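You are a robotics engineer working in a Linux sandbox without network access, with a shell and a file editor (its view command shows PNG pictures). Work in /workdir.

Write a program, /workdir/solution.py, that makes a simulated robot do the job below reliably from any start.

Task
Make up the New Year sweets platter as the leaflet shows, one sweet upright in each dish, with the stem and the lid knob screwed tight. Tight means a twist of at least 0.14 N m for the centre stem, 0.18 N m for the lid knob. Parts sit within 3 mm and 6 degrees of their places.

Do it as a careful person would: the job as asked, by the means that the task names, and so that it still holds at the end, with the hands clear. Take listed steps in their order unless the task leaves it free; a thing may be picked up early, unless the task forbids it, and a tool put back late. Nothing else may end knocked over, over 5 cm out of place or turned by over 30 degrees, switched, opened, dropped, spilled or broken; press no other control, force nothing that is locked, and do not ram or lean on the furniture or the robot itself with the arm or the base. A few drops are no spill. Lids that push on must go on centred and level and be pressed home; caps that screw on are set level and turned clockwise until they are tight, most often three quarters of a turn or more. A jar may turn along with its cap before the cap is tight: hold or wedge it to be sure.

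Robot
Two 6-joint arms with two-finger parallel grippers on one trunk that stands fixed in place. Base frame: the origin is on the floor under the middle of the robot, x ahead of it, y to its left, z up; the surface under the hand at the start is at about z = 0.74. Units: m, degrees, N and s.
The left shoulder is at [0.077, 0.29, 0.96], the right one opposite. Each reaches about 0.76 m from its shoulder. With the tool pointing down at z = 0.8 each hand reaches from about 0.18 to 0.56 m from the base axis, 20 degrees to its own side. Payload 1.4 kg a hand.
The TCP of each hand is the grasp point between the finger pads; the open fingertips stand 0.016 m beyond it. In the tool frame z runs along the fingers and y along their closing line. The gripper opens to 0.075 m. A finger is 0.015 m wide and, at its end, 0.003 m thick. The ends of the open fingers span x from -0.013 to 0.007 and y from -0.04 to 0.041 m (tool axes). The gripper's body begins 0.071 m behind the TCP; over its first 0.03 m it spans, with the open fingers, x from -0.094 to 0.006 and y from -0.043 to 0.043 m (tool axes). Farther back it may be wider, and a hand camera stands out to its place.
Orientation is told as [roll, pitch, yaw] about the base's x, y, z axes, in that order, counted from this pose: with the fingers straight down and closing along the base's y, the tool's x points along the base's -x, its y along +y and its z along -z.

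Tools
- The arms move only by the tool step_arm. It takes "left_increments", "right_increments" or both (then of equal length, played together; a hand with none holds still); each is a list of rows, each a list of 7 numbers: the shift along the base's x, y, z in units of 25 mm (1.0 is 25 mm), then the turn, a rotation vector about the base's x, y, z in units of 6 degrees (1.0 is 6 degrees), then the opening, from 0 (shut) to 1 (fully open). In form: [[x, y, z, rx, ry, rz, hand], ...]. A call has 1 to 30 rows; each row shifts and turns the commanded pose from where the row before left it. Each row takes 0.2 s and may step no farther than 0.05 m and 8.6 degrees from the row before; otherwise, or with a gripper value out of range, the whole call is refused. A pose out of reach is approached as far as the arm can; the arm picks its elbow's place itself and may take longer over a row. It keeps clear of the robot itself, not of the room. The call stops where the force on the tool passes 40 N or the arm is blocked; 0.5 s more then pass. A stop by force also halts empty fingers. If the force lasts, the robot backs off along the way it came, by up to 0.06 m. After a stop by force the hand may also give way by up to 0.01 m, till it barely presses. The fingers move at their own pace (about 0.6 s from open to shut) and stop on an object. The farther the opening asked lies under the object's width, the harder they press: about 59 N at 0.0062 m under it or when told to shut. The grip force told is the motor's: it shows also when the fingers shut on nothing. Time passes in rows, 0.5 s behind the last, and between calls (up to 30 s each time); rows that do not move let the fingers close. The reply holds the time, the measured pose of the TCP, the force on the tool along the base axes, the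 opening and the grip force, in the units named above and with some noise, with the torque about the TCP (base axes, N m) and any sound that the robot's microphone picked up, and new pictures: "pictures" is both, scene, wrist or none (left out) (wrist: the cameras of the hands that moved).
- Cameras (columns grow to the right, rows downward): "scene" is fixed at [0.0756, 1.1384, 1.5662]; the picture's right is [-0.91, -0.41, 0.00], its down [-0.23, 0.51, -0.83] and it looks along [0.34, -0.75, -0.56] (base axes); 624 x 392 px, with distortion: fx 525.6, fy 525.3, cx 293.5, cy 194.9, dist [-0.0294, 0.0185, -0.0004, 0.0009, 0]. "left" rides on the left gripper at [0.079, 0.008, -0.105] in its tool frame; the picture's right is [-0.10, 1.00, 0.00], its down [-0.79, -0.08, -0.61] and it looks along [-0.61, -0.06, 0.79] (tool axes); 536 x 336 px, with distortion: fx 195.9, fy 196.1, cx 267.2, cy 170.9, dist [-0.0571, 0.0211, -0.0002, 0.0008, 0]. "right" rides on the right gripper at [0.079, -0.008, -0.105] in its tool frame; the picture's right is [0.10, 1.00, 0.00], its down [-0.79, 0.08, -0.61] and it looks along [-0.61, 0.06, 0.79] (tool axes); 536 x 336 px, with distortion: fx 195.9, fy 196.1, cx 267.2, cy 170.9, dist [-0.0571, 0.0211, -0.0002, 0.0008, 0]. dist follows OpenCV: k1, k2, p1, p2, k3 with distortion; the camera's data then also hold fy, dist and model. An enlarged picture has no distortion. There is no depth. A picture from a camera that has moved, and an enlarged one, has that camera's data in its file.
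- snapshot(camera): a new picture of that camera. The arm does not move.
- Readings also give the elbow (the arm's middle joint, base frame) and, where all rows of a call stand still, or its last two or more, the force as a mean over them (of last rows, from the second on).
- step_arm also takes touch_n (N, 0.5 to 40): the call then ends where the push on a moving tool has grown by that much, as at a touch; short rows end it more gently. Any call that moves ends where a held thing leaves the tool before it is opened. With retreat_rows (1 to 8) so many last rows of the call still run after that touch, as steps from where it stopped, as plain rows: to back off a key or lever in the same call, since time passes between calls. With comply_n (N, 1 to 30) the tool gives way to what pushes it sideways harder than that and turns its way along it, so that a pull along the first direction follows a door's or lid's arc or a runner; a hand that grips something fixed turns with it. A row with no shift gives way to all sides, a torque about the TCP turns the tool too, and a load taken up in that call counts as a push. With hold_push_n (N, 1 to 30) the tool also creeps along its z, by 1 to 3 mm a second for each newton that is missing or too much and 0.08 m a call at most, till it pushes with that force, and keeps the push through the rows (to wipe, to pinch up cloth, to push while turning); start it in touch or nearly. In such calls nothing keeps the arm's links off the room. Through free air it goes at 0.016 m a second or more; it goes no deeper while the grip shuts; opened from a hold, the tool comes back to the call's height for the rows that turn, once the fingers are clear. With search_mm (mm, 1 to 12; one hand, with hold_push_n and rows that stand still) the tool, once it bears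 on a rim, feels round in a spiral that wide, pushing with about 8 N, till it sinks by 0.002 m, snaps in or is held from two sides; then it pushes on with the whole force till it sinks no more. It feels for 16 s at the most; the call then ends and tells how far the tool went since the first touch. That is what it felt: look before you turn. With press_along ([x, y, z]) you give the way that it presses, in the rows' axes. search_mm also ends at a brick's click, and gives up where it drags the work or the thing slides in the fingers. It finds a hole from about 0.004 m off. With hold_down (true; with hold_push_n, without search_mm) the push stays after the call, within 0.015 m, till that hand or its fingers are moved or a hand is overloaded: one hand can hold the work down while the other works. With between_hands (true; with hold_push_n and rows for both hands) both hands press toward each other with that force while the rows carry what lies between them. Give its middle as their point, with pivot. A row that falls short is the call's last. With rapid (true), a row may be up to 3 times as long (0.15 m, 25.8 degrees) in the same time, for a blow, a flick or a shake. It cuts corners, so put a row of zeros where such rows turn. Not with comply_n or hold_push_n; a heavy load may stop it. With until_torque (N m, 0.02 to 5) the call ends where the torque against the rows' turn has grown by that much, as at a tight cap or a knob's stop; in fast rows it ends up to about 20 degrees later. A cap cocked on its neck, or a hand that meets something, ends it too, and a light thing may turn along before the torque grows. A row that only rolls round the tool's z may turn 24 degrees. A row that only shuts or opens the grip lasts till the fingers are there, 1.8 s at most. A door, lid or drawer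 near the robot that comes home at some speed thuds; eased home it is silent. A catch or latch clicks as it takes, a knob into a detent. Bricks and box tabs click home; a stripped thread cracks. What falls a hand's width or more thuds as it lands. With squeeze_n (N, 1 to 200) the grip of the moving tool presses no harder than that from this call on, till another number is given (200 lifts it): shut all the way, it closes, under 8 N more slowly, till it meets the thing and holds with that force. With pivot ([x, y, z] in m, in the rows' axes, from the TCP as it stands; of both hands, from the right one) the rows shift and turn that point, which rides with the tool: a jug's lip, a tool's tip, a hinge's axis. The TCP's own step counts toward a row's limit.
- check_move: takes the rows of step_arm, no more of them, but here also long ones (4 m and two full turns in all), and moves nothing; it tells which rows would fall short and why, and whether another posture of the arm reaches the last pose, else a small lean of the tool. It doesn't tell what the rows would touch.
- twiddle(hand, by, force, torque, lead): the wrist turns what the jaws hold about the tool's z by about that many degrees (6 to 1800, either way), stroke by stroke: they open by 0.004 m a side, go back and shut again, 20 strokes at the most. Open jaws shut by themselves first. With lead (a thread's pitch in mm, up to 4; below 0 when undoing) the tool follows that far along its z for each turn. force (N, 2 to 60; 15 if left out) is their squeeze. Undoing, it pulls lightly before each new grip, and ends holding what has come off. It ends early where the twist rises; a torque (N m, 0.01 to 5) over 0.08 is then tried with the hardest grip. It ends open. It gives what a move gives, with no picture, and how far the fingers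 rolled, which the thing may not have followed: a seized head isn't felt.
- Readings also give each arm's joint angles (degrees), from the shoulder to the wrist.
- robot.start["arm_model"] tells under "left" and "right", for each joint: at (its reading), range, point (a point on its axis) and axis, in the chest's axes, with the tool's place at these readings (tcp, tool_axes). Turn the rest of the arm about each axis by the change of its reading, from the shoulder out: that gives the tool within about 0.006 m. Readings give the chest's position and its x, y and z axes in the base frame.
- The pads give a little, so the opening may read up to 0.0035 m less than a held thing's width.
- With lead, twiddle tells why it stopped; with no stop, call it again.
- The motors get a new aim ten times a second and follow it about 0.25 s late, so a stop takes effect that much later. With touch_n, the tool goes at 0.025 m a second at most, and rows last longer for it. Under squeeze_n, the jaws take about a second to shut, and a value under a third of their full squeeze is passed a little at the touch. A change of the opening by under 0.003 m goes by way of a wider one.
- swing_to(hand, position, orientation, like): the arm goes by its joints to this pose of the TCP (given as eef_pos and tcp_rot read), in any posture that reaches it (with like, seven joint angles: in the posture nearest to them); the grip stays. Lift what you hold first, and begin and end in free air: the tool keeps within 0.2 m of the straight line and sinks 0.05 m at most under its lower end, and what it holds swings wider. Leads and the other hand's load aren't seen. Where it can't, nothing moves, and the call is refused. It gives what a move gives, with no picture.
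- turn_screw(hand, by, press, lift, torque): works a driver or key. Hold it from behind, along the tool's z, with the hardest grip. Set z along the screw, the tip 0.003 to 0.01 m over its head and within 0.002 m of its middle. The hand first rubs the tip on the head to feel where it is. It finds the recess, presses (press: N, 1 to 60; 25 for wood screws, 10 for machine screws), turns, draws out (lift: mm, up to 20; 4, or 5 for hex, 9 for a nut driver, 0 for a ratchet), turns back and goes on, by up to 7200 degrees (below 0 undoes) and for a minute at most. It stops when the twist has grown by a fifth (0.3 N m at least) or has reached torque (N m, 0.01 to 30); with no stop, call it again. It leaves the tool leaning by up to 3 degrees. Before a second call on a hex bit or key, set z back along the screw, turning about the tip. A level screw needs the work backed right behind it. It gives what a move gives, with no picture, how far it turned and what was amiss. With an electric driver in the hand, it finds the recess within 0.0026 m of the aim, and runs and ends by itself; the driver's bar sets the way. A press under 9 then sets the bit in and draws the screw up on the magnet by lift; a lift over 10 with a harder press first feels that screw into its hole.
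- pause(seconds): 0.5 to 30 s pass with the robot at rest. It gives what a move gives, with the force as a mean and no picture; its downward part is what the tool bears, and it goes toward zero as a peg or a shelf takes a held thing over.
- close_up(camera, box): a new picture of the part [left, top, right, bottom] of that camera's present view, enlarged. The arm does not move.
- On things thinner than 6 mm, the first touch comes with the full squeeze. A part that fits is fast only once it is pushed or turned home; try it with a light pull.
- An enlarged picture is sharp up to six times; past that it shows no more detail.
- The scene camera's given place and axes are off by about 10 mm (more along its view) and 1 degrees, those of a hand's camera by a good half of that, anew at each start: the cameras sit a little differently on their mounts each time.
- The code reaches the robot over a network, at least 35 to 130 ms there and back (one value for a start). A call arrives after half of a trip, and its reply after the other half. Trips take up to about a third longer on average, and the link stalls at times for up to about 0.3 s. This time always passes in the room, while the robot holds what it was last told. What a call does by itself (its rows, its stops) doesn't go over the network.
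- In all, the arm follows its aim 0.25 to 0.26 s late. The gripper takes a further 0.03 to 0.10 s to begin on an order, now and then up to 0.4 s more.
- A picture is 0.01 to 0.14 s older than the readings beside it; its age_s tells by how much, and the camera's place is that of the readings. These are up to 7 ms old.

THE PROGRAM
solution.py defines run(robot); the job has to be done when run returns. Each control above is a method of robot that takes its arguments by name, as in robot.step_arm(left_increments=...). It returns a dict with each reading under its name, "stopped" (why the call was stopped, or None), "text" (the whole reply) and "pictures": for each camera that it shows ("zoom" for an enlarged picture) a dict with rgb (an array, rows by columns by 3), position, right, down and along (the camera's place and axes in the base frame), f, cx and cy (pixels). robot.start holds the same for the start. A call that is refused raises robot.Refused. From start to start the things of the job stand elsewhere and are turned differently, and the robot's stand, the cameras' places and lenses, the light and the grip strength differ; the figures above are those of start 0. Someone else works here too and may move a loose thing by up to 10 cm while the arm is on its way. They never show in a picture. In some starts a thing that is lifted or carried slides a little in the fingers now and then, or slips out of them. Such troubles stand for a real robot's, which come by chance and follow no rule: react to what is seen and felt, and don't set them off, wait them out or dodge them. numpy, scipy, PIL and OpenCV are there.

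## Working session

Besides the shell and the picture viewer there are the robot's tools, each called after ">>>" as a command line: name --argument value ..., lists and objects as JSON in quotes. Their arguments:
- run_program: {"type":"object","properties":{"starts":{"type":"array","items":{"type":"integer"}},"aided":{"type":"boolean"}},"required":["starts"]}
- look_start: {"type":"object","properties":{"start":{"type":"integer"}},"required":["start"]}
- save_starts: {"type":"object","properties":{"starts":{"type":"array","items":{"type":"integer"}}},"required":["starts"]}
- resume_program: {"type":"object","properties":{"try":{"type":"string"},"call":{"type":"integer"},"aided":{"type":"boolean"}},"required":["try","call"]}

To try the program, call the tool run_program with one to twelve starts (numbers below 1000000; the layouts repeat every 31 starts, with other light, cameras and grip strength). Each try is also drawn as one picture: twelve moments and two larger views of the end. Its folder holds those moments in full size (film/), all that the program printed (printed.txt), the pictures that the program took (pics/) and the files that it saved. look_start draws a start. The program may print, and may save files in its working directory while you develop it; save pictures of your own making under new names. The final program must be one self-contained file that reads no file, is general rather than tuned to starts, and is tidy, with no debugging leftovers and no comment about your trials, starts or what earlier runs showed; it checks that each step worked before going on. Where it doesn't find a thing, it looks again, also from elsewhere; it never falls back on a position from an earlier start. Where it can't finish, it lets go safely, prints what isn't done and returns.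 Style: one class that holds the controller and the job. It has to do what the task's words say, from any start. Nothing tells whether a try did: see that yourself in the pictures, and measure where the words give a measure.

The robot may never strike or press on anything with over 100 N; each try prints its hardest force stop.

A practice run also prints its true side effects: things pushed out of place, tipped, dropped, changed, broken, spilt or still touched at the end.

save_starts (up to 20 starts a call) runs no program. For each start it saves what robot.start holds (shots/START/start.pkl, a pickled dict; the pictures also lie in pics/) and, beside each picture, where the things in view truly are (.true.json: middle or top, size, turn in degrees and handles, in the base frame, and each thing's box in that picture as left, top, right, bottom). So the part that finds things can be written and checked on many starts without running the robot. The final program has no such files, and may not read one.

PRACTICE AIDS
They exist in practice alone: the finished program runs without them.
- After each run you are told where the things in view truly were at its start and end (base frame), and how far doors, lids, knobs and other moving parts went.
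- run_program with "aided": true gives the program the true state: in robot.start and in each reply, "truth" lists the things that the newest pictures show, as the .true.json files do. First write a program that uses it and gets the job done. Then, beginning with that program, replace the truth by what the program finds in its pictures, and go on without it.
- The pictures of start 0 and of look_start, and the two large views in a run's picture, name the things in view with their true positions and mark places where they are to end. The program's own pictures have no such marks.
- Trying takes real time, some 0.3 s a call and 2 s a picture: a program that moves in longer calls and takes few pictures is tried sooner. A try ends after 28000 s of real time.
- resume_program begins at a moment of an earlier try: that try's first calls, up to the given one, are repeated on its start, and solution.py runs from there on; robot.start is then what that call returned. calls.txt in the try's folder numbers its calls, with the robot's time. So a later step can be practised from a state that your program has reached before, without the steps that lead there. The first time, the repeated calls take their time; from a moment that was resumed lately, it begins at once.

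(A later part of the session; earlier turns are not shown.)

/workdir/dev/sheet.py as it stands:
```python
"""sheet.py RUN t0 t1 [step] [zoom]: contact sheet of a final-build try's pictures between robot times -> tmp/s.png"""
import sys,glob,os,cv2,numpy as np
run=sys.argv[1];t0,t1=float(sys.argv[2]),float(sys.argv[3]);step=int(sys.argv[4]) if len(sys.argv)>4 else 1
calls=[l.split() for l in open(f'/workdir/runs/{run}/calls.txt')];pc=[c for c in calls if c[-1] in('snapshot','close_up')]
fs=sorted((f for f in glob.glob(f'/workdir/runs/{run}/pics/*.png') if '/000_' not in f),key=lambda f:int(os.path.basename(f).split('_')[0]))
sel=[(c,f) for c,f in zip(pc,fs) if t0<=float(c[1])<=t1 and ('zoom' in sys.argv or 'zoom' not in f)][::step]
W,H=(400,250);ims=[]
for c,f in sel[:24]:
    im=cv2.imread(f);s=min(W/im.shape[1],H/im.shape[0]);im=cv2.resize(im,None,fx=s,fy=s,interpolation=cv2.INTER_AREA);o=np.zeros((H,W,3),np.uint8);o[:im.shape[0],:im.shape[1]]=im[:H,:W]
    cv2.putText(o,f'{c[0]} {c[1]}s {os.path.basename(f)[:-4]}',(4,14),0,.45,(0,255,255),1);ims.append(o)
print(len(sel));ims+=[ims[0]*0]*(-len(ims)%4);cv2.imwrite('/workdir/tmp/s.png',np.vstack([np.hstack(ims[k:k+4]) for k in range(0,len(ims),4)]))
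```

View /workdir/tmp/s.png

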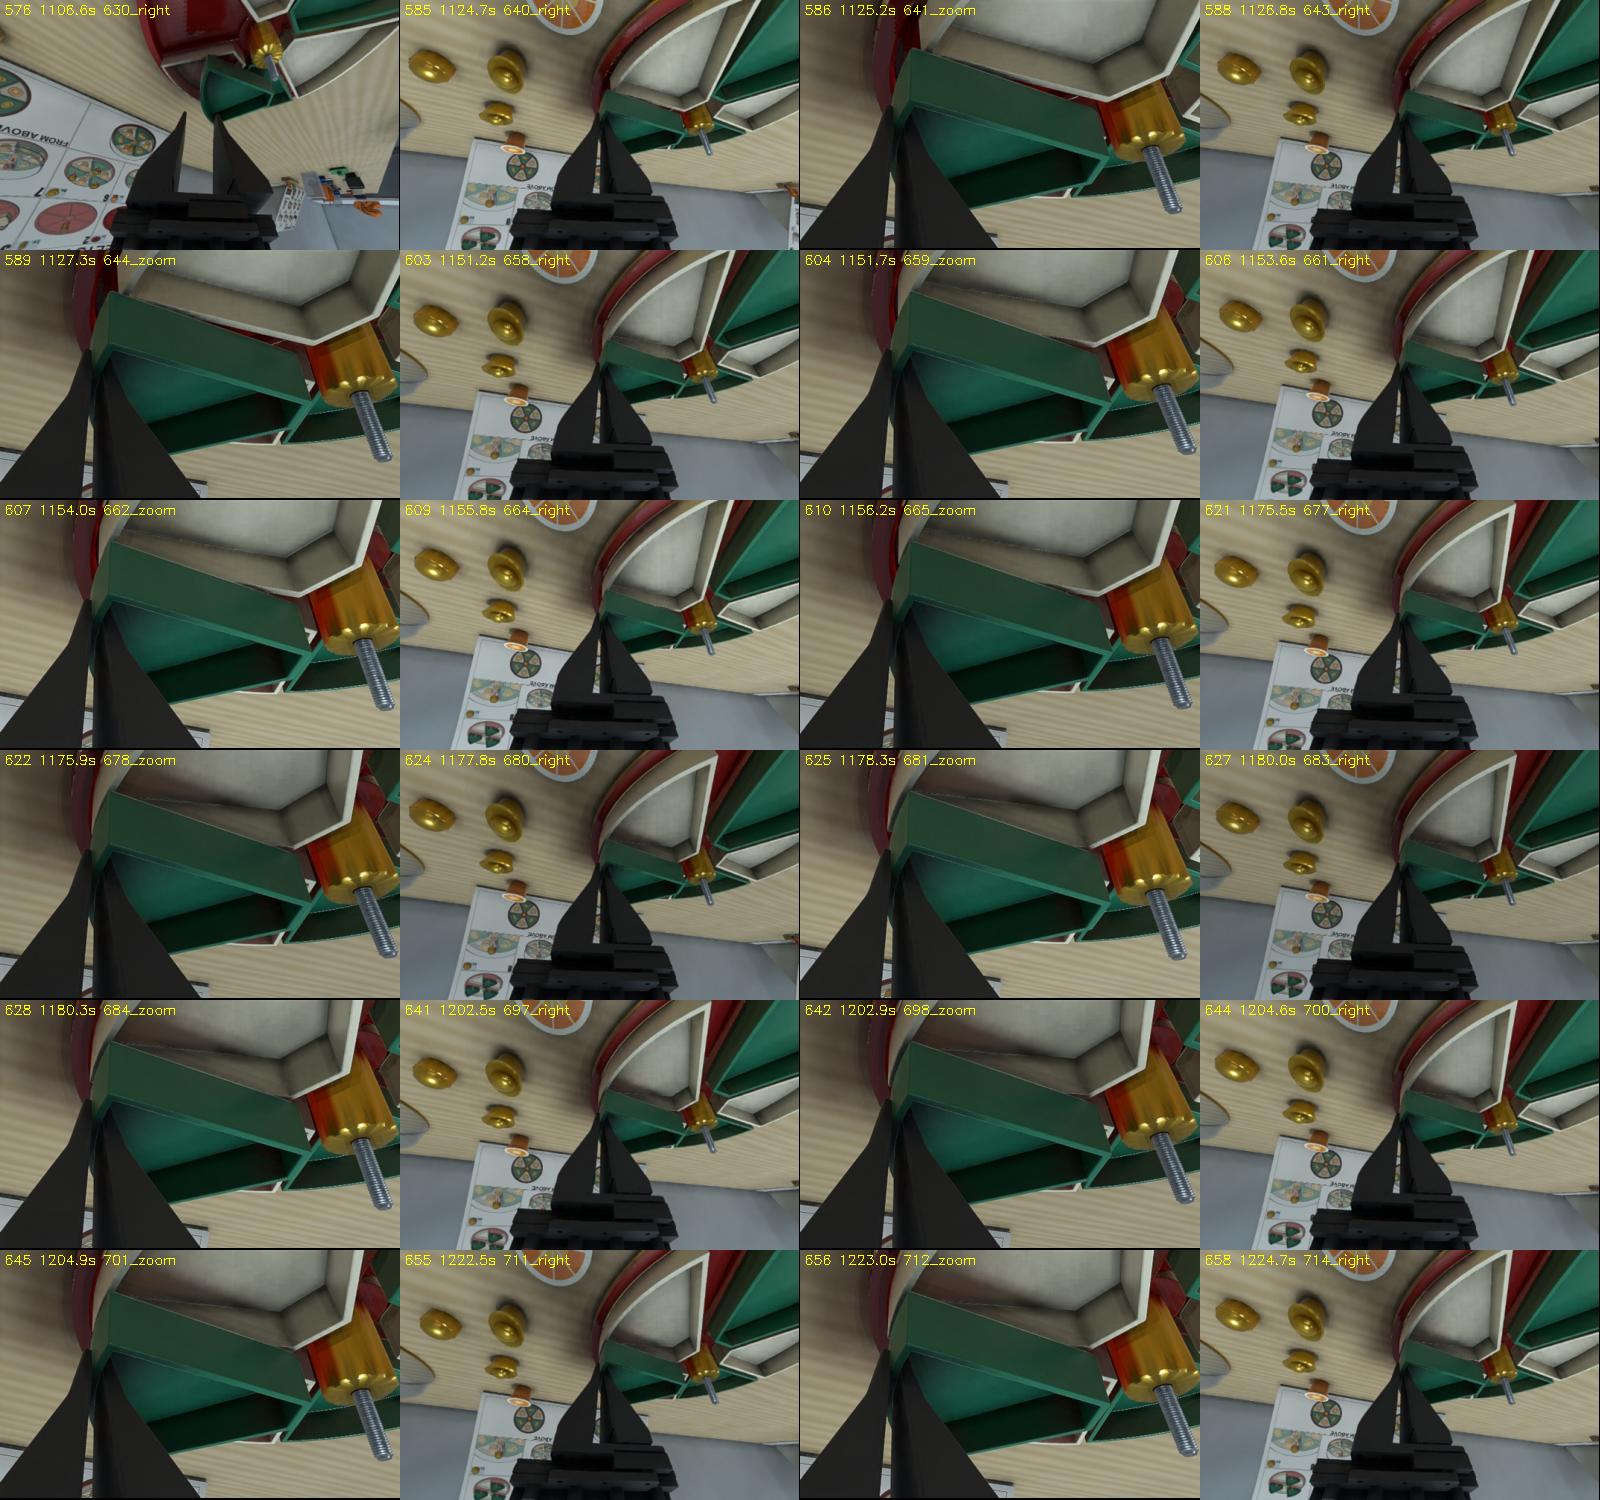

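```bash
cd /workdir; ls runs/*/replay.pkl; grep -h VERDICT runs/025*/out.txt | cut -c1-200; cat src/c_vision.py
```

```text
runs/015_start0/replay.pkl
runs/015_start12/replay.pkl
runs/017_start0/replay.pkl
runs/017_start12/replay.pkl
runs/017_start4/replay.pkl
runs/017_start8/replay.pkl
runs/021_start0/replay.pkl
runs/021_start1/replay.pkl
runs/021_start12/replay.pkl
runs/021_start14/replay.pkl
runs/021_start17/replay.pkl
runs/021_start2/replay.pkl
runs/021_start3/replay.pkl
runs/021_start4/replay.pkl
runs/021_start5/replay.pkl
runs/021_start6/replay.pkl
runs/021_start8/replay.pkl
runs/021_start9/replay.pkl
runs/022_start1/replay.pkl
runs/022_start10/replay.pkl
runs/022_start11/replay.pkl
runs/022_start13/replay.pkl
runs/022_start14/replay.pkl
runs/022_start15/replay.pkl
runs/022_start2/replay.pkl
runs/022_start3/replay.pkl
runs/022_start4/replay.pkl
runs/022_start5/replay.pkl
runs/022_start7/replay.pkl
runs/022_start8/replay.pkl
runs/023_start1/replay.pkl
runs/023_start10/replay.pkl
runs/023_start12/replay.pkl
runs/023_start16/replay.pkl
runs/023_start17/replay.pkl
runs/023_start18/replay.pkl
runs/023_start19/replay.pkl
runs/023_start3/replay.pkl
runs/023_start6/replay.pkl
runs/023_start9/replay.pkl
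 907 1761.2  VERDICT 0 bad: st 0.0, li 1.4, kn 0.0, cr 0.7, je 1.0, gr 0.3, in 0.8, cr 1.4, je 2.4, gr 0.8, in 1.0, cr 0.3, je 1.4, gr 2.0, in 0.8
 894 1742.7  VERDICT 0 bad: st 0.0, li 1.0, kn 0.0, cr 0.1, je 0.9, gr 1.0, in 0.8, cr 0.8, je 1.7, gr 1.9, in 1.3, cr 2.3, je 1.5, gr 0.2, in 1.5
 966 1794.7  VERDICT 0 bad: st 0.0, li 1.0, kn 0.0, cr 1.1, je 1.1, gr 0.8, in 1.3, cr 1.5, je 1.5, gr 0.2, in 1.1, cr 0.7, je 1.0, gr 0.9, in 0.9
1030 1931.5  VERDICT 0 bad: st 0.0, li 1.0, kn 0.0, cr 1.6, je 1.5, gr 0.8, in 0.4, cr 1.1, je 1.2, gr 0.8, in 1.2, cr 1.8, je 1.0, gr 0.8, in 1.1
 930 1756.7  VERDICT 0 bad: st 0.0, li 1.0, kn 0.0, cr 1.3, je 1.0, gr 0.3, in 0.7, cr 0.8, je 2.1, gr 1.0, in 0.3, cr 0.7, je 0.3, gr 0.3, in 1.5
 938 1821.8  VERDICT 0 bad: st 0.0, li 1.4, kn 0.0, cr 1.2, je 1.0, gr 0.5, in 2.1, cr 0.9, je 0.6, gr 1.4, in 1.3, cr 1.9, je 2.0, gr 2.1, in 0.5
1049 2004.6  VERDICT 0 bad: st 0.0, li 1.0, kn 0.0, cr 2.0, je 1.5, gr 0.4, in 1.0, cr 1.8, je 0.2, gr 1.6, in 1.2, cr 1.8, je 1.9, gr 1.4, in 0.8
1024 1919.5  VERDICT 0 bad: st 0.0, li 1.0, kn 0.0, cr 0.5, je 1.9, gr 0.9, in 1.7, cr 1.2, je 1.1, gr 0.7, in 0.3, cr 0.7, je 1.3, gr 1.1, in 2.2
1036 1938.0  VERDICT 0 bad: st 0.0, li 1.4, kn 0.0, cr 2.4, je 0.4, gr 1.5, in 2.6, cr 1.5, je 0.9, gr 1.0, in 1.1, cr 1.7, je 2.4, gr 0.9, in 2.3
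 989 1887.4  VERDICT 0 bad: st 0.0, li 0.0, kn 0.0, cr 0.9, je 1.2, gr 0.9, in 1.4, cr 0.4, je 1.9, gr 0.8, in 1.1, cr 1.4, je 0.2, gr 1.8, in 1.0
 899 1704.4  VERDICT 0 bad: st 0.0, li 1.0, kn 0.0, cr 0.6, je 0.8, gr 1.2, in 0.4, cr 1.1, je 0.3, gr 0.8, in 1.9, cr 1.1, je 0.7, gr 0.8, in 1.3
 978 1887.6  VERDICT 0 bad: st 0.0, li 0.0, kn 0.0, cr 1.6, je 0.9, gr 1.2, in 2.7, cr 2.8, je 1.6, gr 1.7, in 1.1, cr 1.1, je 1.1, gr 0.3, in 1.6
# ---------------------------------------------------------------- measuring in pictures


def camera_pose(picture):
    U, _, V = np.linalg.svd(np.c_[picture["right"], picture["down"], picture["along"]])
    return pose(picture["position"], U @ V)


def lens_of(picture):
    return dict(focal=np.array([picture["f"], picture.get("fy", picture["f"])]),
                centre=np.array([picture["cx"], picture["cy"]]), size=np.array(picture["rgb"].shape[1::-1]),
                dist=np.array(picture.get("dist", np.zeros(5)), float))


def project(view, points):
    p = (np.asarray(points) - view.T[:3, 3]) @ view.T[:3, :3]
    x, y = p[..., 0] / np.maximum(p[..., 2], 1e-3), p[..., 1] / np.maximum(p[..., 2], 1e-3)
    k1, k2, p1, p2, k3 = view.dist
    r2 = np.minimum(x * x + y * y, 4.0)
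    gain = 1 + r2 * (k1 + r2 * (k2 + r2 * k3))
    bent = x * gain + 2 * p1 * x * y + p2 * (r2 + 2 * x * x), y * gain + p1 * (r2 + 2 * y * y) + 2 * p2 * x * y
    return np.stack(bent, -1) * view.focal + view.centre


def rays(view, pixels):
    K = np.array([[view.focal[0], 0, view.centre[0]], [0, view.focal[1], view.centre[1]], [0, 0, 1]])
    xy = cv2.undistortPoints(np.reshape(pixels, (-1, 1, 2)).astype(float), K, view.dist)[:, 0]
    return np.c_[xy, np.ones(len(xy))] @ view.T[:3, :3].T


def on_level(view, pixels, z):
    """Where the rays through these pixels meet the level z."""
    r = rays(view, pixels)
    return view.T[:3, 3] + r * ((z - view.T[2, 3]) / np.minimum(r[:, 2], -1e-3))[:, None]


def pixels_per_metre(view, T):
    return view.focal[0] / max(0.05, (T[:3, 3] - view.T[:3, 3]) @ view.T[:3, 2])


def sample(image, pixels):
    pixels = np.float32(pixels)
    return cv2.remap(image, pixels[..., 0], pixels[..., 1], cv2.INTER_LINEAR)


def paint(view, image, points, value, margin):
    """Fills the outline that these points have in the picture, widened by margin (pixels)."""
    hull = cv2.convexHull(np.int32(np.clip(project(view, points), -3000, 3000)))
    cv2.fillConvexPoly(image, hull, value)
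    cv2.polylines(image, [hull], True, value, 2 * int(margin) + 1)


def beside_hand(view, tool, width):
    """1 where the picture shows something else than its own hand."""
    free = np.pad(np.ones(np.subtract(view.image.shape[:2], 4), np.float32), 2)
    half = max(0.05, width / 2 + 0.035)
    for piece in finger_lumps(width) + [np.array([*product((-0.094, 0.008), (-half, half), (-0.09, -0.058))])]:
        paint(view, free, apply(tool, piece), 0, 0.009 * view.focal[0])
    return free


def edges_in(view, parts, T):
    """A thing's edge points, their pixels, the picture's direction in which the colour rises, the colour."""
    rows = edges(parts, apply(inverse(T), view.T[:3, 3]))
    points = apply(T, rows[:, :3])
    pixels = project(view, points)
    along, rise = (project(view, points + 1e-4 * rows[:, k:k + 3] @ T[:3, :3].T) - pixels for k in (3, 6))
    normals = unit(along[:, ::-1] * [1, -1] + 1e-12)
    return points, pixels, normals * np.sign((normals * rise).sum(1))[:, None], rows[:, 9:12]


def search(view, parts, guesses, reach, grain=0.0012):
    """The guess whose edges lie best on the picture's when slid by up to reach, and its score (0 to 1)."""
    density = pixels_per_metre(view, guesses[0])
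    scale = min(1.0, 1 / (grain * density))
    span = int(reach * density * scale) + 1
    small = cv2.resize(view.image, None, fx=scale, fy=scale, interpolation=cv2.INTER_AREA)
    small = cv2.GaussianBlur(small, (0, 0), 0.8)
    gain = cv2.resize(view.free, small.shape[1::-1]) / (cv2.GaussianBlur(small.mean(2), (0, 0), 2) + 20)
    slopes, best = {}, (-1, guesses[0])
    for T in guesses:
        _, pixels, normals, colours = edges_in(view, parts, T)
        total = np.zeros((2 * span + 1,) * 2, np.float32)
        corners = np.int32(np.round((pixels + 0.5) * scale - 0.5)) + span
        for (u, v), (nx, ny), colour in zip(corners, np.float32(normals), map(tuple, colours)):
            if colour not in slopes:
                slopes[colour] = [np.pad(g * gain / 0.04, 2 * span) for g in np.gradient(small @ np.float32(colour))]
            if 0 <= v < small.shape[0] + 2 * span and 0 <= u < small.shape[1] + 2 * span:
                gy, gx = (g[v:v + 2 * span + 1, u:u + 2 * span + 1] for g in slopes[colour])
                total += np.clip(gx * nx + gy * ny - 0.5 * np.abs(gx * ny - gy * nx), 0, 1)
        v, u = np.unravel_index(total.argmax(), total.shape)
        if total[v, u] / len(pixels) > best[0]:
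            middle = T[:3, 3] + 0.02 * UP
            shifted = on_level(view, project(view, middle) + np.array([u - span, v - span]) / scale, middle[2])[0]
            best = total[v, u] / len(pixels), pose(T[:3, 3] + shifted - middle, T[:3, :3])
    return best[1], best[0]


def fit(view, parts, T, spread, slack=0.002, cover=None):
    """Draws a thing's edges onto the picture's, from a pose that is at most about slack off.
    spread holds the six standard deviations by which the pose may leave T.
    cover tells for each pixel the height of the top of whatever else lies there."""
    density, start, prior = pixels_per_metre(view, T), T, np.diag(1 / np.square(spread))
    finest = max(1.0, 0.0003 * density)
    for window in np.r_[np.geomspace(max(2.0, slack * density), finest, 5), finest]:
        points, pixels, normals, colours = edges_in(view, parts, T)
        pitch = max(0.5, window / 6)
        offsets = np.arange(-int(2.5 * window / pitch) - 2, int(2.5 * window / pitch) + 3) * pitch
        lines = pixels[:, None] + normals[:, None] * offsets[:, None]
        along = normals[:, None, ::-1] * [1, -1]
        profiles = sum(sample(view.image, lines + k * 2 * pitch * along) for k in (-1, 0, 1)) / 3
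        rise = np.gradient(np.einsum("nsk,nk->ns", profiles, colours), pitch, axis=1)
        rise /= (profiles.mean((1, 2)) + 20)[:, None]
        free = sample(view.free, lines) > 0.99
        shown = free[:, len(offsets) // 2] & (cover is None or sample(cover, pixels[None])[0] < points[:, 2] + 0.004)
        before, here, after = rise[:, :-2], rise[:, 1:-1], rise[:, 2:]
        peaks = np.maximum(here, 0) * (here >= before) * (here >= after) * free[:, 1:-1] * shown[:, None]
        curvature = np.minimum(2 * (before + after) - 4 * here, -1e-9)
        places = offsets[1:-1] + pitch * np.clip((before - after) / curvature, -0.5, 0.5)
        J = np.stack([((project(view, apply(moved(T, 1e-5 * e) @ inverse(T), points)) - pixels) * normals).sum(1) / 1e-5
                      for e in np.eye(6)], 1)
        step, each = np.zeros(6), np.arange(len(points))
        for _ in range(4):
            pick = (peaks * np.exp(-0.5 * ((places - (J @ step)[:, None]) / window) ** 2)).argmax(1)
            found, strength = places[each, pick], peaks[each, pick]
            for _ in range(2):
                misfit = (found - J @ step) / (0.4 * window)
                weights = np.minimum(1, strength / 0.04) ** 2 / (1 + misfit ** 2) / (0.5 * window) ** 2
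                information = J.T @ (J * weights[:, None])
                step = np.linalg.solve(information + prior, J.T @ (weights * found) - prior @ step_between(start, T))
        T = moved(T, step)
    agree = (np.abs(found - J @ step) < 1.2 * finest) & (strength > 0.02)
    return SimpleNamespace(T=T, information=information, shown=shown.mean(), match=agree.sum() / max(12, shown.sum()))


def tints(view):
    """Masks of the picture's colours, judged against the table's wood."""
    levels = np.log(cv2.GaussianBlur(view.image, (0, 0), 0.8) + 8)
    red, yellow = levels[..., 0] - levels[..., 1], levels[..., 1] - levels[..., 2]
    wood = (np.abs(red - 0.1) < 0.17) & (np.abs(yellow - 0.28) < 0.17) & (levels[..., 1] > 4.3)
    if wood.any():
        red, yellow = red - np.median(red[wood]), yellow - np.median(yellow[wood])
    return dict(red=(red > 0.45) & (yellow < 0), green=red < -0.35, pale=(yellow < -0.055) & (np.abs(red + 0.1) < 0.1),
                gold=(yellow > 0.25) | ((yellow > 0.1) & (red > 0.12)))


def share_of(view, tint, points):
    return sample(np.float32(tints(view)[tint]), project(view, points)[None]).mean()


def patches(view, kind):
    """The places where the picture has a patch of this kind's colour and size, the clearest first."""
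    (tint, radius, height), pitch = KINDS[kind].patch, 0.004
    x, y = np.mgrid[0.1:0.9:pitch, -0.8:0.85:pitch]
    points = np.stack([x, y, np.full(x.shape, TABLE + height)], -1)
    pixels = project(view, points)
    seen = sample(view.free, pixels) * (np.linalg.norm(points - view.T[:3, 3], axis=-1) < 0.6)
    tinted = sample(np.float32(tints(view)[tint]), pixels) * seen
    inner, outer = (cv2.GaussianBlur(tinted, (0, 0), k * radius / pitch)
                    / np.maximum(cv2.GaussianBlur(seen, (0, 0), k * radius / pitch), 0.5) for k in (0.5, 1.2))
    excess = inner - outer
    peaks = (excess > 0.12) & (excess >= cv2.dilate(excess, np.ones((int(radius / pitch) * 2 + 1,) * 2)))
    return points[peaks][np.argsort(-excess[peaks])][:12] - height * UP


def turns_to_try(kind):
    folds = KINDS[kind].folds
    return [0.0] if folds == 24 else (np.arange(24 // folds) - 12 // folds) * 15 * DEG


def fit_nearby(view, parts, T, turns, reach, spread, cover=None, grain=0.0012):
    """The best fit from T turned by any of these angles and slid by up to reach; None if nothing lies there."""
    fits = []
    for sector in np.array_split(turns, 3 if len(turns) > 3 else 1):
        slid, score = search(view, parts, [moved(T, np.r_[0, 0, 0, 0, 0, a]) for a in sector], reach, grain)
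        fits += [fit(view, parts, slid, spread, 0.0025, cover)] if score > 0.12 else []
    return max(fits, key=lambda f: f.match, default=None)


def places_of(view, kind, room):
    """Those of the picture's patches for this kind that don't lie on the leaflet."""
    return [place for place in patches(view, kind)
            if clearance(room, np.linspace(view.T[:3, 3], place + 0.01 * UP, 40)) > 0]


def candidates(view, kind, room):
    """Fits of an upright thing of this kind to the picture's patches."""
    spread, reach = [0.005, 0.005, 0.002, 0.01, 0.01, yaw_spread(kind)], 0.3 * KINDS[kind].patch[1] + 0.005
    fits = [fit_nearby(view, alone(kind), pose(place), turns_to_try(kind), reach, spread, grain=0.0017)
            for place in places_of(view, kind, room)]
    return [f for f in fits if f and f.shown > 0.5]


def yaw_spread(kind, T=np.eye(4)):
    return 1e-4 if KINDS[kind].folds == 24 and lean_of(T) < 15 * DEG else 0.15


def fit_together(views, covers, kind, T, firm):
    """Fits a thing to several views at once, at a firm lean or a free one. Tells its pose and how well that suits."""
    for slack, give in ((0.004, 0.15), (0.002, 0.1), (0.0015, 0.01)):
        spread = [give / 30 + 0.0007] * 3 + [0.005 if firm else give] * 2 + [min(give, yaw_spread(kind, T))]
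        fits = [fit(view, alone(kind), T, spread, slack, cover) for view, cover in zip(views, covers)]
        weights = [np.linalg.inv(np.linalg.inv(f.information + np.eye(6)) + np.diag(np.repeat([0.001, 0.03], 3) ** 2))
                   * f.match ** 2 for f in fits]
        T = moved(T, np.linalg.solve(sum(weights) + np.diag(1 / np.square(spread)),
                                     sum(W @ step_between(T, f.T) for W, f in zip(weights, fits))))
    return T, sum(f.match * f.shown for f in fits) / max(0.4 * len(fits), sum(f.shown for f in fits))


def triangulated(views, kind, place, turn):
    """Where the views together show a thing that is turned in this way, and how clearly."""
    reach = 0.014 + KINDS[kind].radius / 4
    slid = [search(view, alone(kind), [lying(kind, place, *turn)], reach, 0.0015) for view in views]
    sights = [unit(apply(T, middle_of(kind)) - view.T[:3, 3]) for view, (T, _) in zip(views, slid)]
    across = [(np.eye(3) - np.outer(sight, sight)) * score for sight, (_, score) in zip(sights, slid)]
    crossing = np.linalg.solve(sum(across) + 1e-3 * np.eye(3),
                               sum(A @ view.T[:3, 3] for A, view in zip(across, views)) + 1e-3 * place)
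    return lying(kind, crossing, *turn), sum(score for _, score in slid)


def attitude(views, covers, kind, place):
    """The pose of a thing that stands, leans or lies with its middle near this place, and how well it suits.
    Poses in which the thing can rest are preferred."""
    def likelihood(fitted):
        T, match = fitted
        unrest = np.abs(lean_of(T) / DEG - [0, *LEANS.get(kind, ())]).min()
        sunk = (laid(kind, T)[2, 3] if kind in SMALL else TABLE) - T[2, 3]
        return match - 0.005 * min(unrest, 16) - 30 * max(0, sunk - 0.004)

    fits = []
    for lean in LEANS_TO_TRY[kind]:
        if lean == 0:
            turns = [(yaw, 0) for yaw in turns_to_try(kind)]
        elif kind in DISHES:
            turns = np.array([(yaw, lean, spin) for yaw in range(0, 360, 60) for spin in range(0, 360, 20)]) * DEG
        else:
            count = 1 if lean == 180 else 8 if lean < 30 and kind != "ingot" else 18
            turns = [(yaw, lean * DEG) for yaw in np.arange(count) * 2 * np.pi / count]
        tries = sorted((triangulated(views, kind, place, turn) for turn in turns), key=lambda item: -item[1])
        fits += [fit_together(views, covers, kind, T, lean == 0) for T, _ in tries[:2 + len(tries) // 6][:6]]
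    return max(fits, key=likelihood)


def settled(kind, T, bare):
    """A measured pose, set square where it nearly is, and onto the table where that is bare or near."""
    lean, middle = lean_of(T), apply(T, middle_of(kind))
    if lean < (14 if kind in SMALL else 3) * DEG:
        T = lying(kind, middle, heading(T), 0)
        return standing(middle[:2], heading(T)) if bare or T[2, 3] < TABLE + 0.0045 else T
    if KINDS[kind].folds == 24:
        T = lying(kind, middle, np.arctan2(T[0, 2], -T[1, 2]), lean)
    return laid(kind, T) if kind in SMALL and (bare or T[2, 3] < laid(kind, T)[2, 3] + 0.004) else T


def doubt_of(view, kind, fitted, in_depth):
    """A fit's covariance, which allows for blur and for errors of shape, these as a share of its distance."""
    ray, small = fitted.T[:3, 3] - view.T[:3, 3], kind in SMALL
    noise = np.linalg.inv(fitted.information + np.diag([1, 1, 1] + [1e4 if small else 1] * 2 + [1]))
    noise += np.diag(np.square([0.0004] * 3 + [1.0 if small else 0.006] * 2 + [0.006]))
    blur = 0.2 / (KINDS[kind].radius * pixels_per_metre(view, fitted.T))
    noise[:3, :3] += np.outer(ray, ray) * (in_depth + blur) ** 2
    return noise


def sighting(view, thing, fitted):
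    """A fit and its weight in the camera's frame."""
    in_depth = 0.032 if thing.kind in SMALL else 0.012 if thing.kind == "lid" else 0.002
    axes, weight = np.kron(np.eye(2), view.T[:3, :3]), np.linalg.inv(doubt_of(view, thing.kind, fitted, in_depth))
    return SimpleNamespace(view=view, thing=thing, T=inverse(view.T) @ fitted.T, weight=axes.T @ weight @ axes)
```

```bash
cd /workdir && cat src/b_shapes.py | sed -n 1,204p; cat tmp/k8.py | head -60
```

```text
# ---------------------------------------------------------------- the things and the hand
# A thing's frame has its origin under its middle, with z up. A dish's x points to its curved wall,
# an ingot's x along its length and the platter's x through a bay that takes a cream dish.

PLATTER_RADIUS, RIM_BORE, RIM_TOP, RIB_TOP, FLOOR, HUB_TOP = 0.1189, 0.1108, 0.0157, 0.0142, 0.006, 0.0115
DISH_ARC, DISH_MIDDLE, DISH_FLAT, DISH_GAP, DISH_WALL, DISH_TOP = 0.1074, 0.0655, 0.0236, 0.0021, 0.0026, 0.024
LID_SEAT, LID_CEILING, LID_TOP, BOSS_TOP = 0.0168, 0.036, 0.038, 0.051
DISH_FLOOR, STUD_LENGTH, THREAD_LENGTH = 0.004, 0.0125, 0.004
LEAFLET_FOOT = np.array([[0.15, 0.21, 0], [0, 0.21, 0], [0, -0.21, 0], [0.15, -0.21, 0]])
DISHES, SWEETS, SMALL = ("cream", "green"), ("jelly", "ingot"), ("jelly", "ingot", "stem", "knob")
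LEANS = dict(jelly=(77, 180), ingot=(75, 142), stem=(90,), knob=(90,))  # at which a fallen thing comes to rest
LEANS_TO_TRY = dict(cream=(0, 16), green=(0, 16), lid=(0, 10), stem=(0, 25, 60, 90), knob=(0, 35, 90),
                    jelly=(0, 25, 50, 77, 110, 145, 180), ingot=(0, 25, 50, 75, 110, 142))

# socket: the height of the part that meets its seat first; leeway: how far off it may land and still go in;
# folds: in how many turns it looks the same; patch: the tint, radius and height of its telling colour.
KINDS = {key: SimpleNamespace(name=name, count=count, radius=radius, weight=weight, socket=socket, leeway=leeway,
                              folds=folds, patch=patch)
         for key, name, count, radius, weight, socket, leeway, folds, patch in [
    ("platter", "platter", 1, 0.119, 0, 0, 0.003, 6, ("red", 0.11, 0.01)),
    ("stem", "centre stem", 1, 0.013, 0.54, 0, 0.0009, 24, ("gold", 0.014, 0.022)),
    ("cream", "cream dish", 3, 0.058, 0.41, 0, 0.0014, 1, ("pale", 0.04, 0.015)),
    ("green", "green dish", 3, 0.058, 0.41, 0, 0.0014, 1, ("green", 0.04, 0.015)),
    ("jelly", "jelly cup", 3, 0.022, 0.46, 0, 0.002, 24, ("gold", 0.018, 0.025)),
    ("ingot", "chocolate ingot", 3, 0.024, 0.6, 0, 0.002, 2, ("gold", 0.018, 0.016)),
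    ("lid", "lid", 1, 0.118, 1.5, LID_CEILING, 0.0015, 24, ("red", 0.014, 0.046)),
    ("knob", "lid knob", 1, 0.014, 0.4, 0, 0.0009, 24, ("gold", 0.014, 0.013))]}

# Mixes of red, green and blue that rise into a thing, whatever lies behind it.
RED, GOLD, WHITE = (0.7, -0.7, 0), (0, 1, -1.3), (-0.3, 0.3, 1)
GREEN, ORANGE, GREY = (-1, 0.8, 0.2), (0.7, 0, -1), (-1, -0.5, 2)
LIGHT, DARK, LIT_RED, LIT_GREEN = (0.4, 0.7, 0.7), (-0.4, -0.7, -0.7), (1, -0.2, -0.2), (0.2, 1, 0.6)


def ring(radius, z, across=None, corners=48):
    a = np.linspace(0, 2 * np.pi, corners + 1)
    return np.c_[radius * np.cos(a), (across or radius) * np.sin(a), np.full(len(a), z)]


def dome(radius, z0, z1):
    return [ring(radius * np.cos(a), z0 + (z1 - z0) * np.sin(a)) for a in (0, 0.3, 0.6, 0.9, 1.2, 1.5)]


def petal(inset, z):
    """A dish's outline, anticlockwise."""
    radius, flat, gap = DISH_ARC - inset, DISH_FLAT + inset, DISH_GAP + inset
    half = (flat / 2 - gap) / np.cos(30 * DEG)
    a = np.linspace(-1, 1, 25) * (30 * DEG - np.arcsin(gap / radius))
    xy = np.vstack([[flat, -half], np.c_[radius * np.cos(a), radius * np.sin(a)], [flat, half], [flat, -half]])
    return np.c_[xy - [DISH_MIDDLE, 0], np.full(len(xy), z)]


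def trace(line, count):
    """Evenly spaced points along a line of corners, and its direction at each."""
    s = np.r_[0, np.cumsum(np.linalg.norm(np.diff(line, axis=0), axis=1))]
    at = (np.arange(count) + 0.5) / count * s[-1]
    ahead, here, behind = (np.transpose([np.interp(at + d * s[-1] / count, s, c) for c in line.T])
                           for d in (0.3, 0, -0.3))
    return here, unit(ahead - behind)


def crease(line, count, colour, sign=1, facing=(-2, 2)):
    """Edge rows along a level line: point, direction, the way the colour rises, the colour,
    and the range in which the line's right-hand side must face the eye for the edge to show."""
    points, along = trace(line, count)
    return np.c_[points, along, sign * np.cross(UP, along), np.tile(np.r_[colour, facing], (count, 1))]


def lump(lines, colour, count):
    """A convex body whose outline is an edge."""
    return np.vstack(lines), colour, count


# A finger's cuts: tool z, its two edges in x, its inner and outer face beyond half the opening.
FINGER = np.array([[0.016, 0.0052, -0.0069, 0.0003, 0.0029], [-0.007, 0.006, -0.0255, 0.0003, 0.0062],
                   [-0.032, 0.006, -0.0524, 0.003, 0.02], [-0.06, 0.006, -0.08, 0.003, 0.03]])


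def finger_lumps(width, pieces=3):
    cuts = [[[x, width / 2 + y, z] for x, y in product(sizes[:2], sizes[2:])] for z, *sizes in FINGER]
    return [np.vstack(cuts[k:k + 2]) * [1, side, 1] for k in range(pieces) for side in (1, -1)]


def hand_points(width, stroke=0.0):
    """Points all over the hand and its camera, and where its fingers go to close by stroke, in the tool's frame."""
    def block(*spans, pitch=0.011):
        axes = [np.linspace(low, high, int((high - low) / pitch) + 2) for low, high in spans]
        return np.stack(np.meshgrid(*axes), -1).reshape(-1, 3)

    cuts = [[np.interp(-z, -FINGER[:, 0], sizes) for sizes in FINGER.T] for z in np.arange(0.016, -0.06, -0.005)]
    finger = np.vstack([block((x1, x0), (y0 - stroke / 2, y1), (z, z), pitch=0.006)
                        for z, x0, x1, y0, y1 in cuts])
    finger += [0, width / 2, 0]
    half = max(0.05, width / 2 + 0.033)
    return np.vstack([finger, finger * [1, -1, 1], block((-0.094, 0.006), (-half, half), (-0.07, -0.06)),
                      block((-0.075, -0.013), (-0.031, 0.031), (-0.2, -0.08), pitch=0.03),
                      block((0.0, 0.102), (-0.023, 0.023), (-0.133, -0.103), pitch=0.016)])


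def looks():
    """For each kind, its creases and its lumps."""
    rim, bore = (petal(inset, DISH_TOP - 0.0011) for inset in (0, DISH_WALL))  # rounded edges show below the top
    edge, turned_to, turned_away = ring(PLATTER_RADIUS, RIM_TOP, corners=120), (0.15, 2), (-2, -0.1)
    ribs = [crease(np.array([[r0, y, RIB_TOP], [r1, y, RIB_TOP]]) @ rz(a).T, 12, LIGHT, 1, turned_to)
            for a in np.arange(30, 360, 60) * DEG for r0, r1, y in ((0.026, 0.1, -0.0004), (0.1, 0.026, 0.0004))]
    return dict(
        platter=([crease(edge, 110, RED, 1, (-2, 0.05)), crease(edge, 110, LIT_RED, 1, (0.2, 2)),
                  crease(ring(RIM_BORE, RIM_TOP, corners=120), 90, LIGHT, -1, (-2, -0.2)),
                  crease(ring(0.0201, HUB_TOP), 24, LIGHT, 1, turned_to), *ribs], []),
        cream=([crease(rim, 80, WHITE), crease(bore, 70, LIGHT, -1, turned_away)], []),
        green=([crease(rim, 80, GREEN, 1, (-2, 0.1)), crease(rim, 80, LIT_GREEN, 1, (0.1, 2)),
                crease(bore, 70, LIT_GREEN, -1, turned_away), crease(petal(0, 0.001), 40, GREEN, 1, turned_to)], []),
        jelly=([crease(ring(0.02187, 0.032), 36, WHITE), crease(ring(0.0181, 0.032), 30, ORANGE)],
               [lump([ring(0.0145, 0), ring(0.0194, 0.03)], ORANGE, 40),
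                lump([ring(0.02187, 0.032), ring(0.02187, 0.031)], None, 0)]),
        ingot=([], [lump([ring(0.0164, 0, 0.011), ring(0.0207, 0.0167, 0.0137)], GOLD, 50),
                    lump([ring(0.0237, 0.0202, 0.0163), ring(0.021, 0.0222, 0.0147)], GOLD, 60),
                    lump(dome(0.0108, 0.0202, 0.031), GOLD, 30)]),
        knob=([], [lump([ring(0.01345, 0), ring(0.01345, 0.013), *dome(0.01267, 0.013, 0.0256)], GOLD, 60)]),
        stem=([], [lump([ring(0.01215, 0), ring(0.01215, 0.039)], GOLD, 60),
                   lump([ring(0.0028, 0.039), ring(0.0028, 0.066), ring(0.0015, 0.068)], GREY, 24)]),
        lid=([crease(ring(0.0039, BOSS_TOP), 10, RED, -1)],
             [lump([ring(0.015, LID_TOP), ring(0.015, BOSS_TOP)], RED, 36)]),
        skirt=([], [lump([ring(r, z, corners=120) for r, z in ((0.1179, 0), (0.1179, 0.0337), (0.109, LID_TOP))],
                         GREY, 90)]),
        leaflet=([crease(LEAFLET_FOOT, 120, GREY)], []),
        fingers=([], [lump([piece], DARK, 50) for piece in finger_lumps(0.075)]))


def reliefs():
    """For each kind, level lines with their width as seen from above; no width means filled."""
    dish = [(petal(0, 0.003), 0), (petal(DISH_WALL / 2, DISH_TOP), DISH_WALL)]
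    platter = [(ring(PLATTER_RADIUS, FLOOR), 0), (ring(0.115, RIM_TOP), 0.008), (ring(0.003, 0.024), 0)]
    ribs = [(np.array([[0, 0, RIB_TOP], [RIM_BORE, 0, RIB_TOP]]) @ rz(a * DEG).T, 0.003) for a in range(30, 360, 60)]
    return dict(platter=platter + ribs, cream=dish, green=dish, jelly=[(ring(0.022, 0.032), 0)],
                ingot=[(ring(0.024, 0.022, 0.0165), 0), (ring(0.011, 0.031), 0)], knob=[(ring(0.014, 0.026), 0)],
                stem=[(ring(0.0124, 0.039), 0), (ring(0.003, 0.068), 0)],
                lid=[(ring(0.118, LID_TOP), 0), (ring(0.015, BOSS_TOP), 0)])


LOOKS, RELIEFS = looks(), reliefs()


def body_points(kind):
    """Points round a thing's top and foot."""
    top = np.vstack([trace(line, 40)[0] for line, _ in RELIEFS[kind]])
    return np.vstack([top, top * [1, 1, 0]])


def middle_of(kind):
    return KINDS[kind].patch[2] * UP


def laid(kind, T):
    """A small thing's pose, raised or lowered until it touches the table."""
    return raised(T, TABLE - min(apply(T, points)[:, 2].min() for points, _, _ in LOOKS[kind][1]))


def lying(kind, place, yaw, lean, spin=0.0):
    """The pose of a thing that is spun about its z and then tipped, with its middle at this place."""
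    return pose(place, rz(yaw) @ rx(lean) @ rz(spin)) @ pose(-middle_of(kind))


def contours(eye, creases, lumps):
    """The edge rows that a thing shows to an eye: the outline of its lumps, and its creases."""
    ahead = unit(-eye)
    across = unit(np.cross(ahead, [0.01, 0.02, 1]))
    axes = np.c_[across, np.cross(ahead, across), ahead]

    def flat(points):
        p = (points - eye) @ axes
        return p[:, :2] / np.maximum(p[:, 2:], 1e-3)

    def beside(points, hull):
        sides, offsets = unit(np.diff(flat(hull), axis=0)), flat(points)[:, None] - flat(hull)[:-1]
        return (sides[:, 0] * offsets[..., 1] - sides[:, 1] * offsets[..., 0]).min(1) < -0.001

    hulls = [p[cv2.convexHull(np.float32(1000 * flat(p)), returnPoints=False)[:, 0]] for p, _, _ in lumps]
    hulls, rows = [np.vstack([h, h[:1]]) for h in hulls], []
    for hull, (body, colour, count) in zip(hulls, lumps):
        if colour is not None:
            points, along = trace(hull, count)
            shown = np.all([np.ones(count), *(beside(points, other) for other in hulls if other is not hull)], axis=0)
            rows.append(np.c_[points, along, unit(body.mean(0) - points), np.tile(colour, (count, 1))][shown])
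    for c in creases:
        facing = (np.cross(c[:, 3:6], UP) * unit(eye - c[:, :3])).sum(1)
        shown = beside(c[:, :3], hulls[0]) if hulls and eye[2] < c[0, 2] else True
        rows.append(c[shown & (facing > c[:, 12]) & (facing <= c[:, 13]), :12])
    return np.vstack(rows)


def edges(parts, eye):
    """The edges that a rigid group of (look, pose) shows to an eye, both in the group's frame."""
    rows = []
    for look, T in parts:
        e = contours(apply(inverse(T), eye), *LOOKS[look])
        rows.append(np.c_[apply(T, e[:, :3]), e[:, 3:6] @ T[:3, :3].T, e[:, 6:9] @ T[:3, :3].T, e[:, 9:]])
    return np.vstack(rows)


def alone(kind):
    return [(look, np.eye(4)) for look in (("lid", "skirt") if kind == "lid" else (kind,))]


exec(open('/workdir/tmp/k6.py').read().split("if __name__")[0])
import load
G=vars(load);base=copy.deepcopy(LOOKS)
def setup(dp=0,dd=0,scale={}):
    for k in base:
        cr,lu=copy.deepcopy(base[k])
        for c in cr:
            c[:,2]+={'platter':dp,'cream':dd,'green':dd}.get(k,0)
            if k in scale: c[:,:2]*=scale[k]
        if k in scale: lu=[((p-middle_of(k))*scale[k]+middle_of(k),c,n) for p,c,n in lu]
        LOOKS[k]=(cr,lu)
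def ev(label):
  out={}
  for case in C:
    run,n,kind,j,v,z=copy.deepcopy(case)
    for w in (v,z): w.image=np.float32(w.image);w.free=np.float32(w.free)
    v.arm.doubt=v.arm.doubt*4
    for _ in range(3): j.refresh(v)
    P=j.platter.T;j.set_camera(z)
    tp=[t for t in v.truth if t['name']=='round platter'];tk=[t for t in z.truth if NAME.get(t['name'])==kind]
    if not tp or not tk: continue
    tk=max(tk,key=lambda t:t['centre'][2]);xy=np.array(tk['centre'][:2])-tp[0]['centre'][:2]
    K=standing(P[:2,3]+xy,tk['yaw']*DEG if kind=='ingot' else 0);h=dict(knob=.013,jelly=.016,stem=.034,lid=.0255,ingot=.0155)[kind];K[2,3]=tk['centre'][2]-h
    fk=fit(z,alone(kind),K,[.003]*3+[.03,.03,yaw_spread(kind)],.003)
    d=unit((z.T[:3,3]-K[:3,3])*[1,1,0]);A=np.array([d,np.cross(UP,d)])
    ray=unit(K[:3,3]+h*UP-z.T[:3,3]);e=apply(fk.T,h*UP)-K[:3,3]-h*UP;e0=e-ray*e[2]/ray[2]
    if fk.match>.6: out.setdefault(kind,[]).append([*(A@e0*1e3)[:2],e[2]*1e3,(A@e*1e3)[0],fk.match])
    for t in j.things:
        if t.done and t.kind in SWEETS+DISHES:
            c=[u for u in v.truth if NAME.get(u['name'])==t.kind]
            if not c: continue
            u=min(c,key=lambda u:np.hypot(*(P[:2,3]+np.array(u['centre'][:2])-tp[0]['centre'][:2]-t.T[:2,3])))
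            K=t.T.copy();K[:2,3]=P[:2,3]+np.array(u['centre'][:2])-tp[0]['centre'][:2]
            if apart(K,t.T)>.01: continue
            f=j.measure(v,t,K,[.004,.004,.0001,.002,.002,yaw_spread(t.kind)],.004)
            if f and f.match>.6 and f.shown>.7:
                d=unit((v.T[:3,3]-K[:3,3])*[1,1,0]);A=np.array([d,np.cross(UP,d)]);ray=unit(K[:3,3]-v.T[:3,3]);ang=np.arccos(-ray[2])/DEG
                out.setdefault('seated '+t.kind+(' steep' if ang<30 else ' flat'),[]).append([*(A@(f.T-K)[:3,3]*1e3)[:2],ang,f.match])
  print('==',label)
  for k,r in sorted(out.items()):
    r=np.array(r);print(f'{k:20s}',len(r),'mean',r.mean(0).round(2),'sd',r.std(0).round(2)[:4])
if __name__=='__main__':
  for a in eval(sys.argv[1]): setup(*a);ev(a)
```

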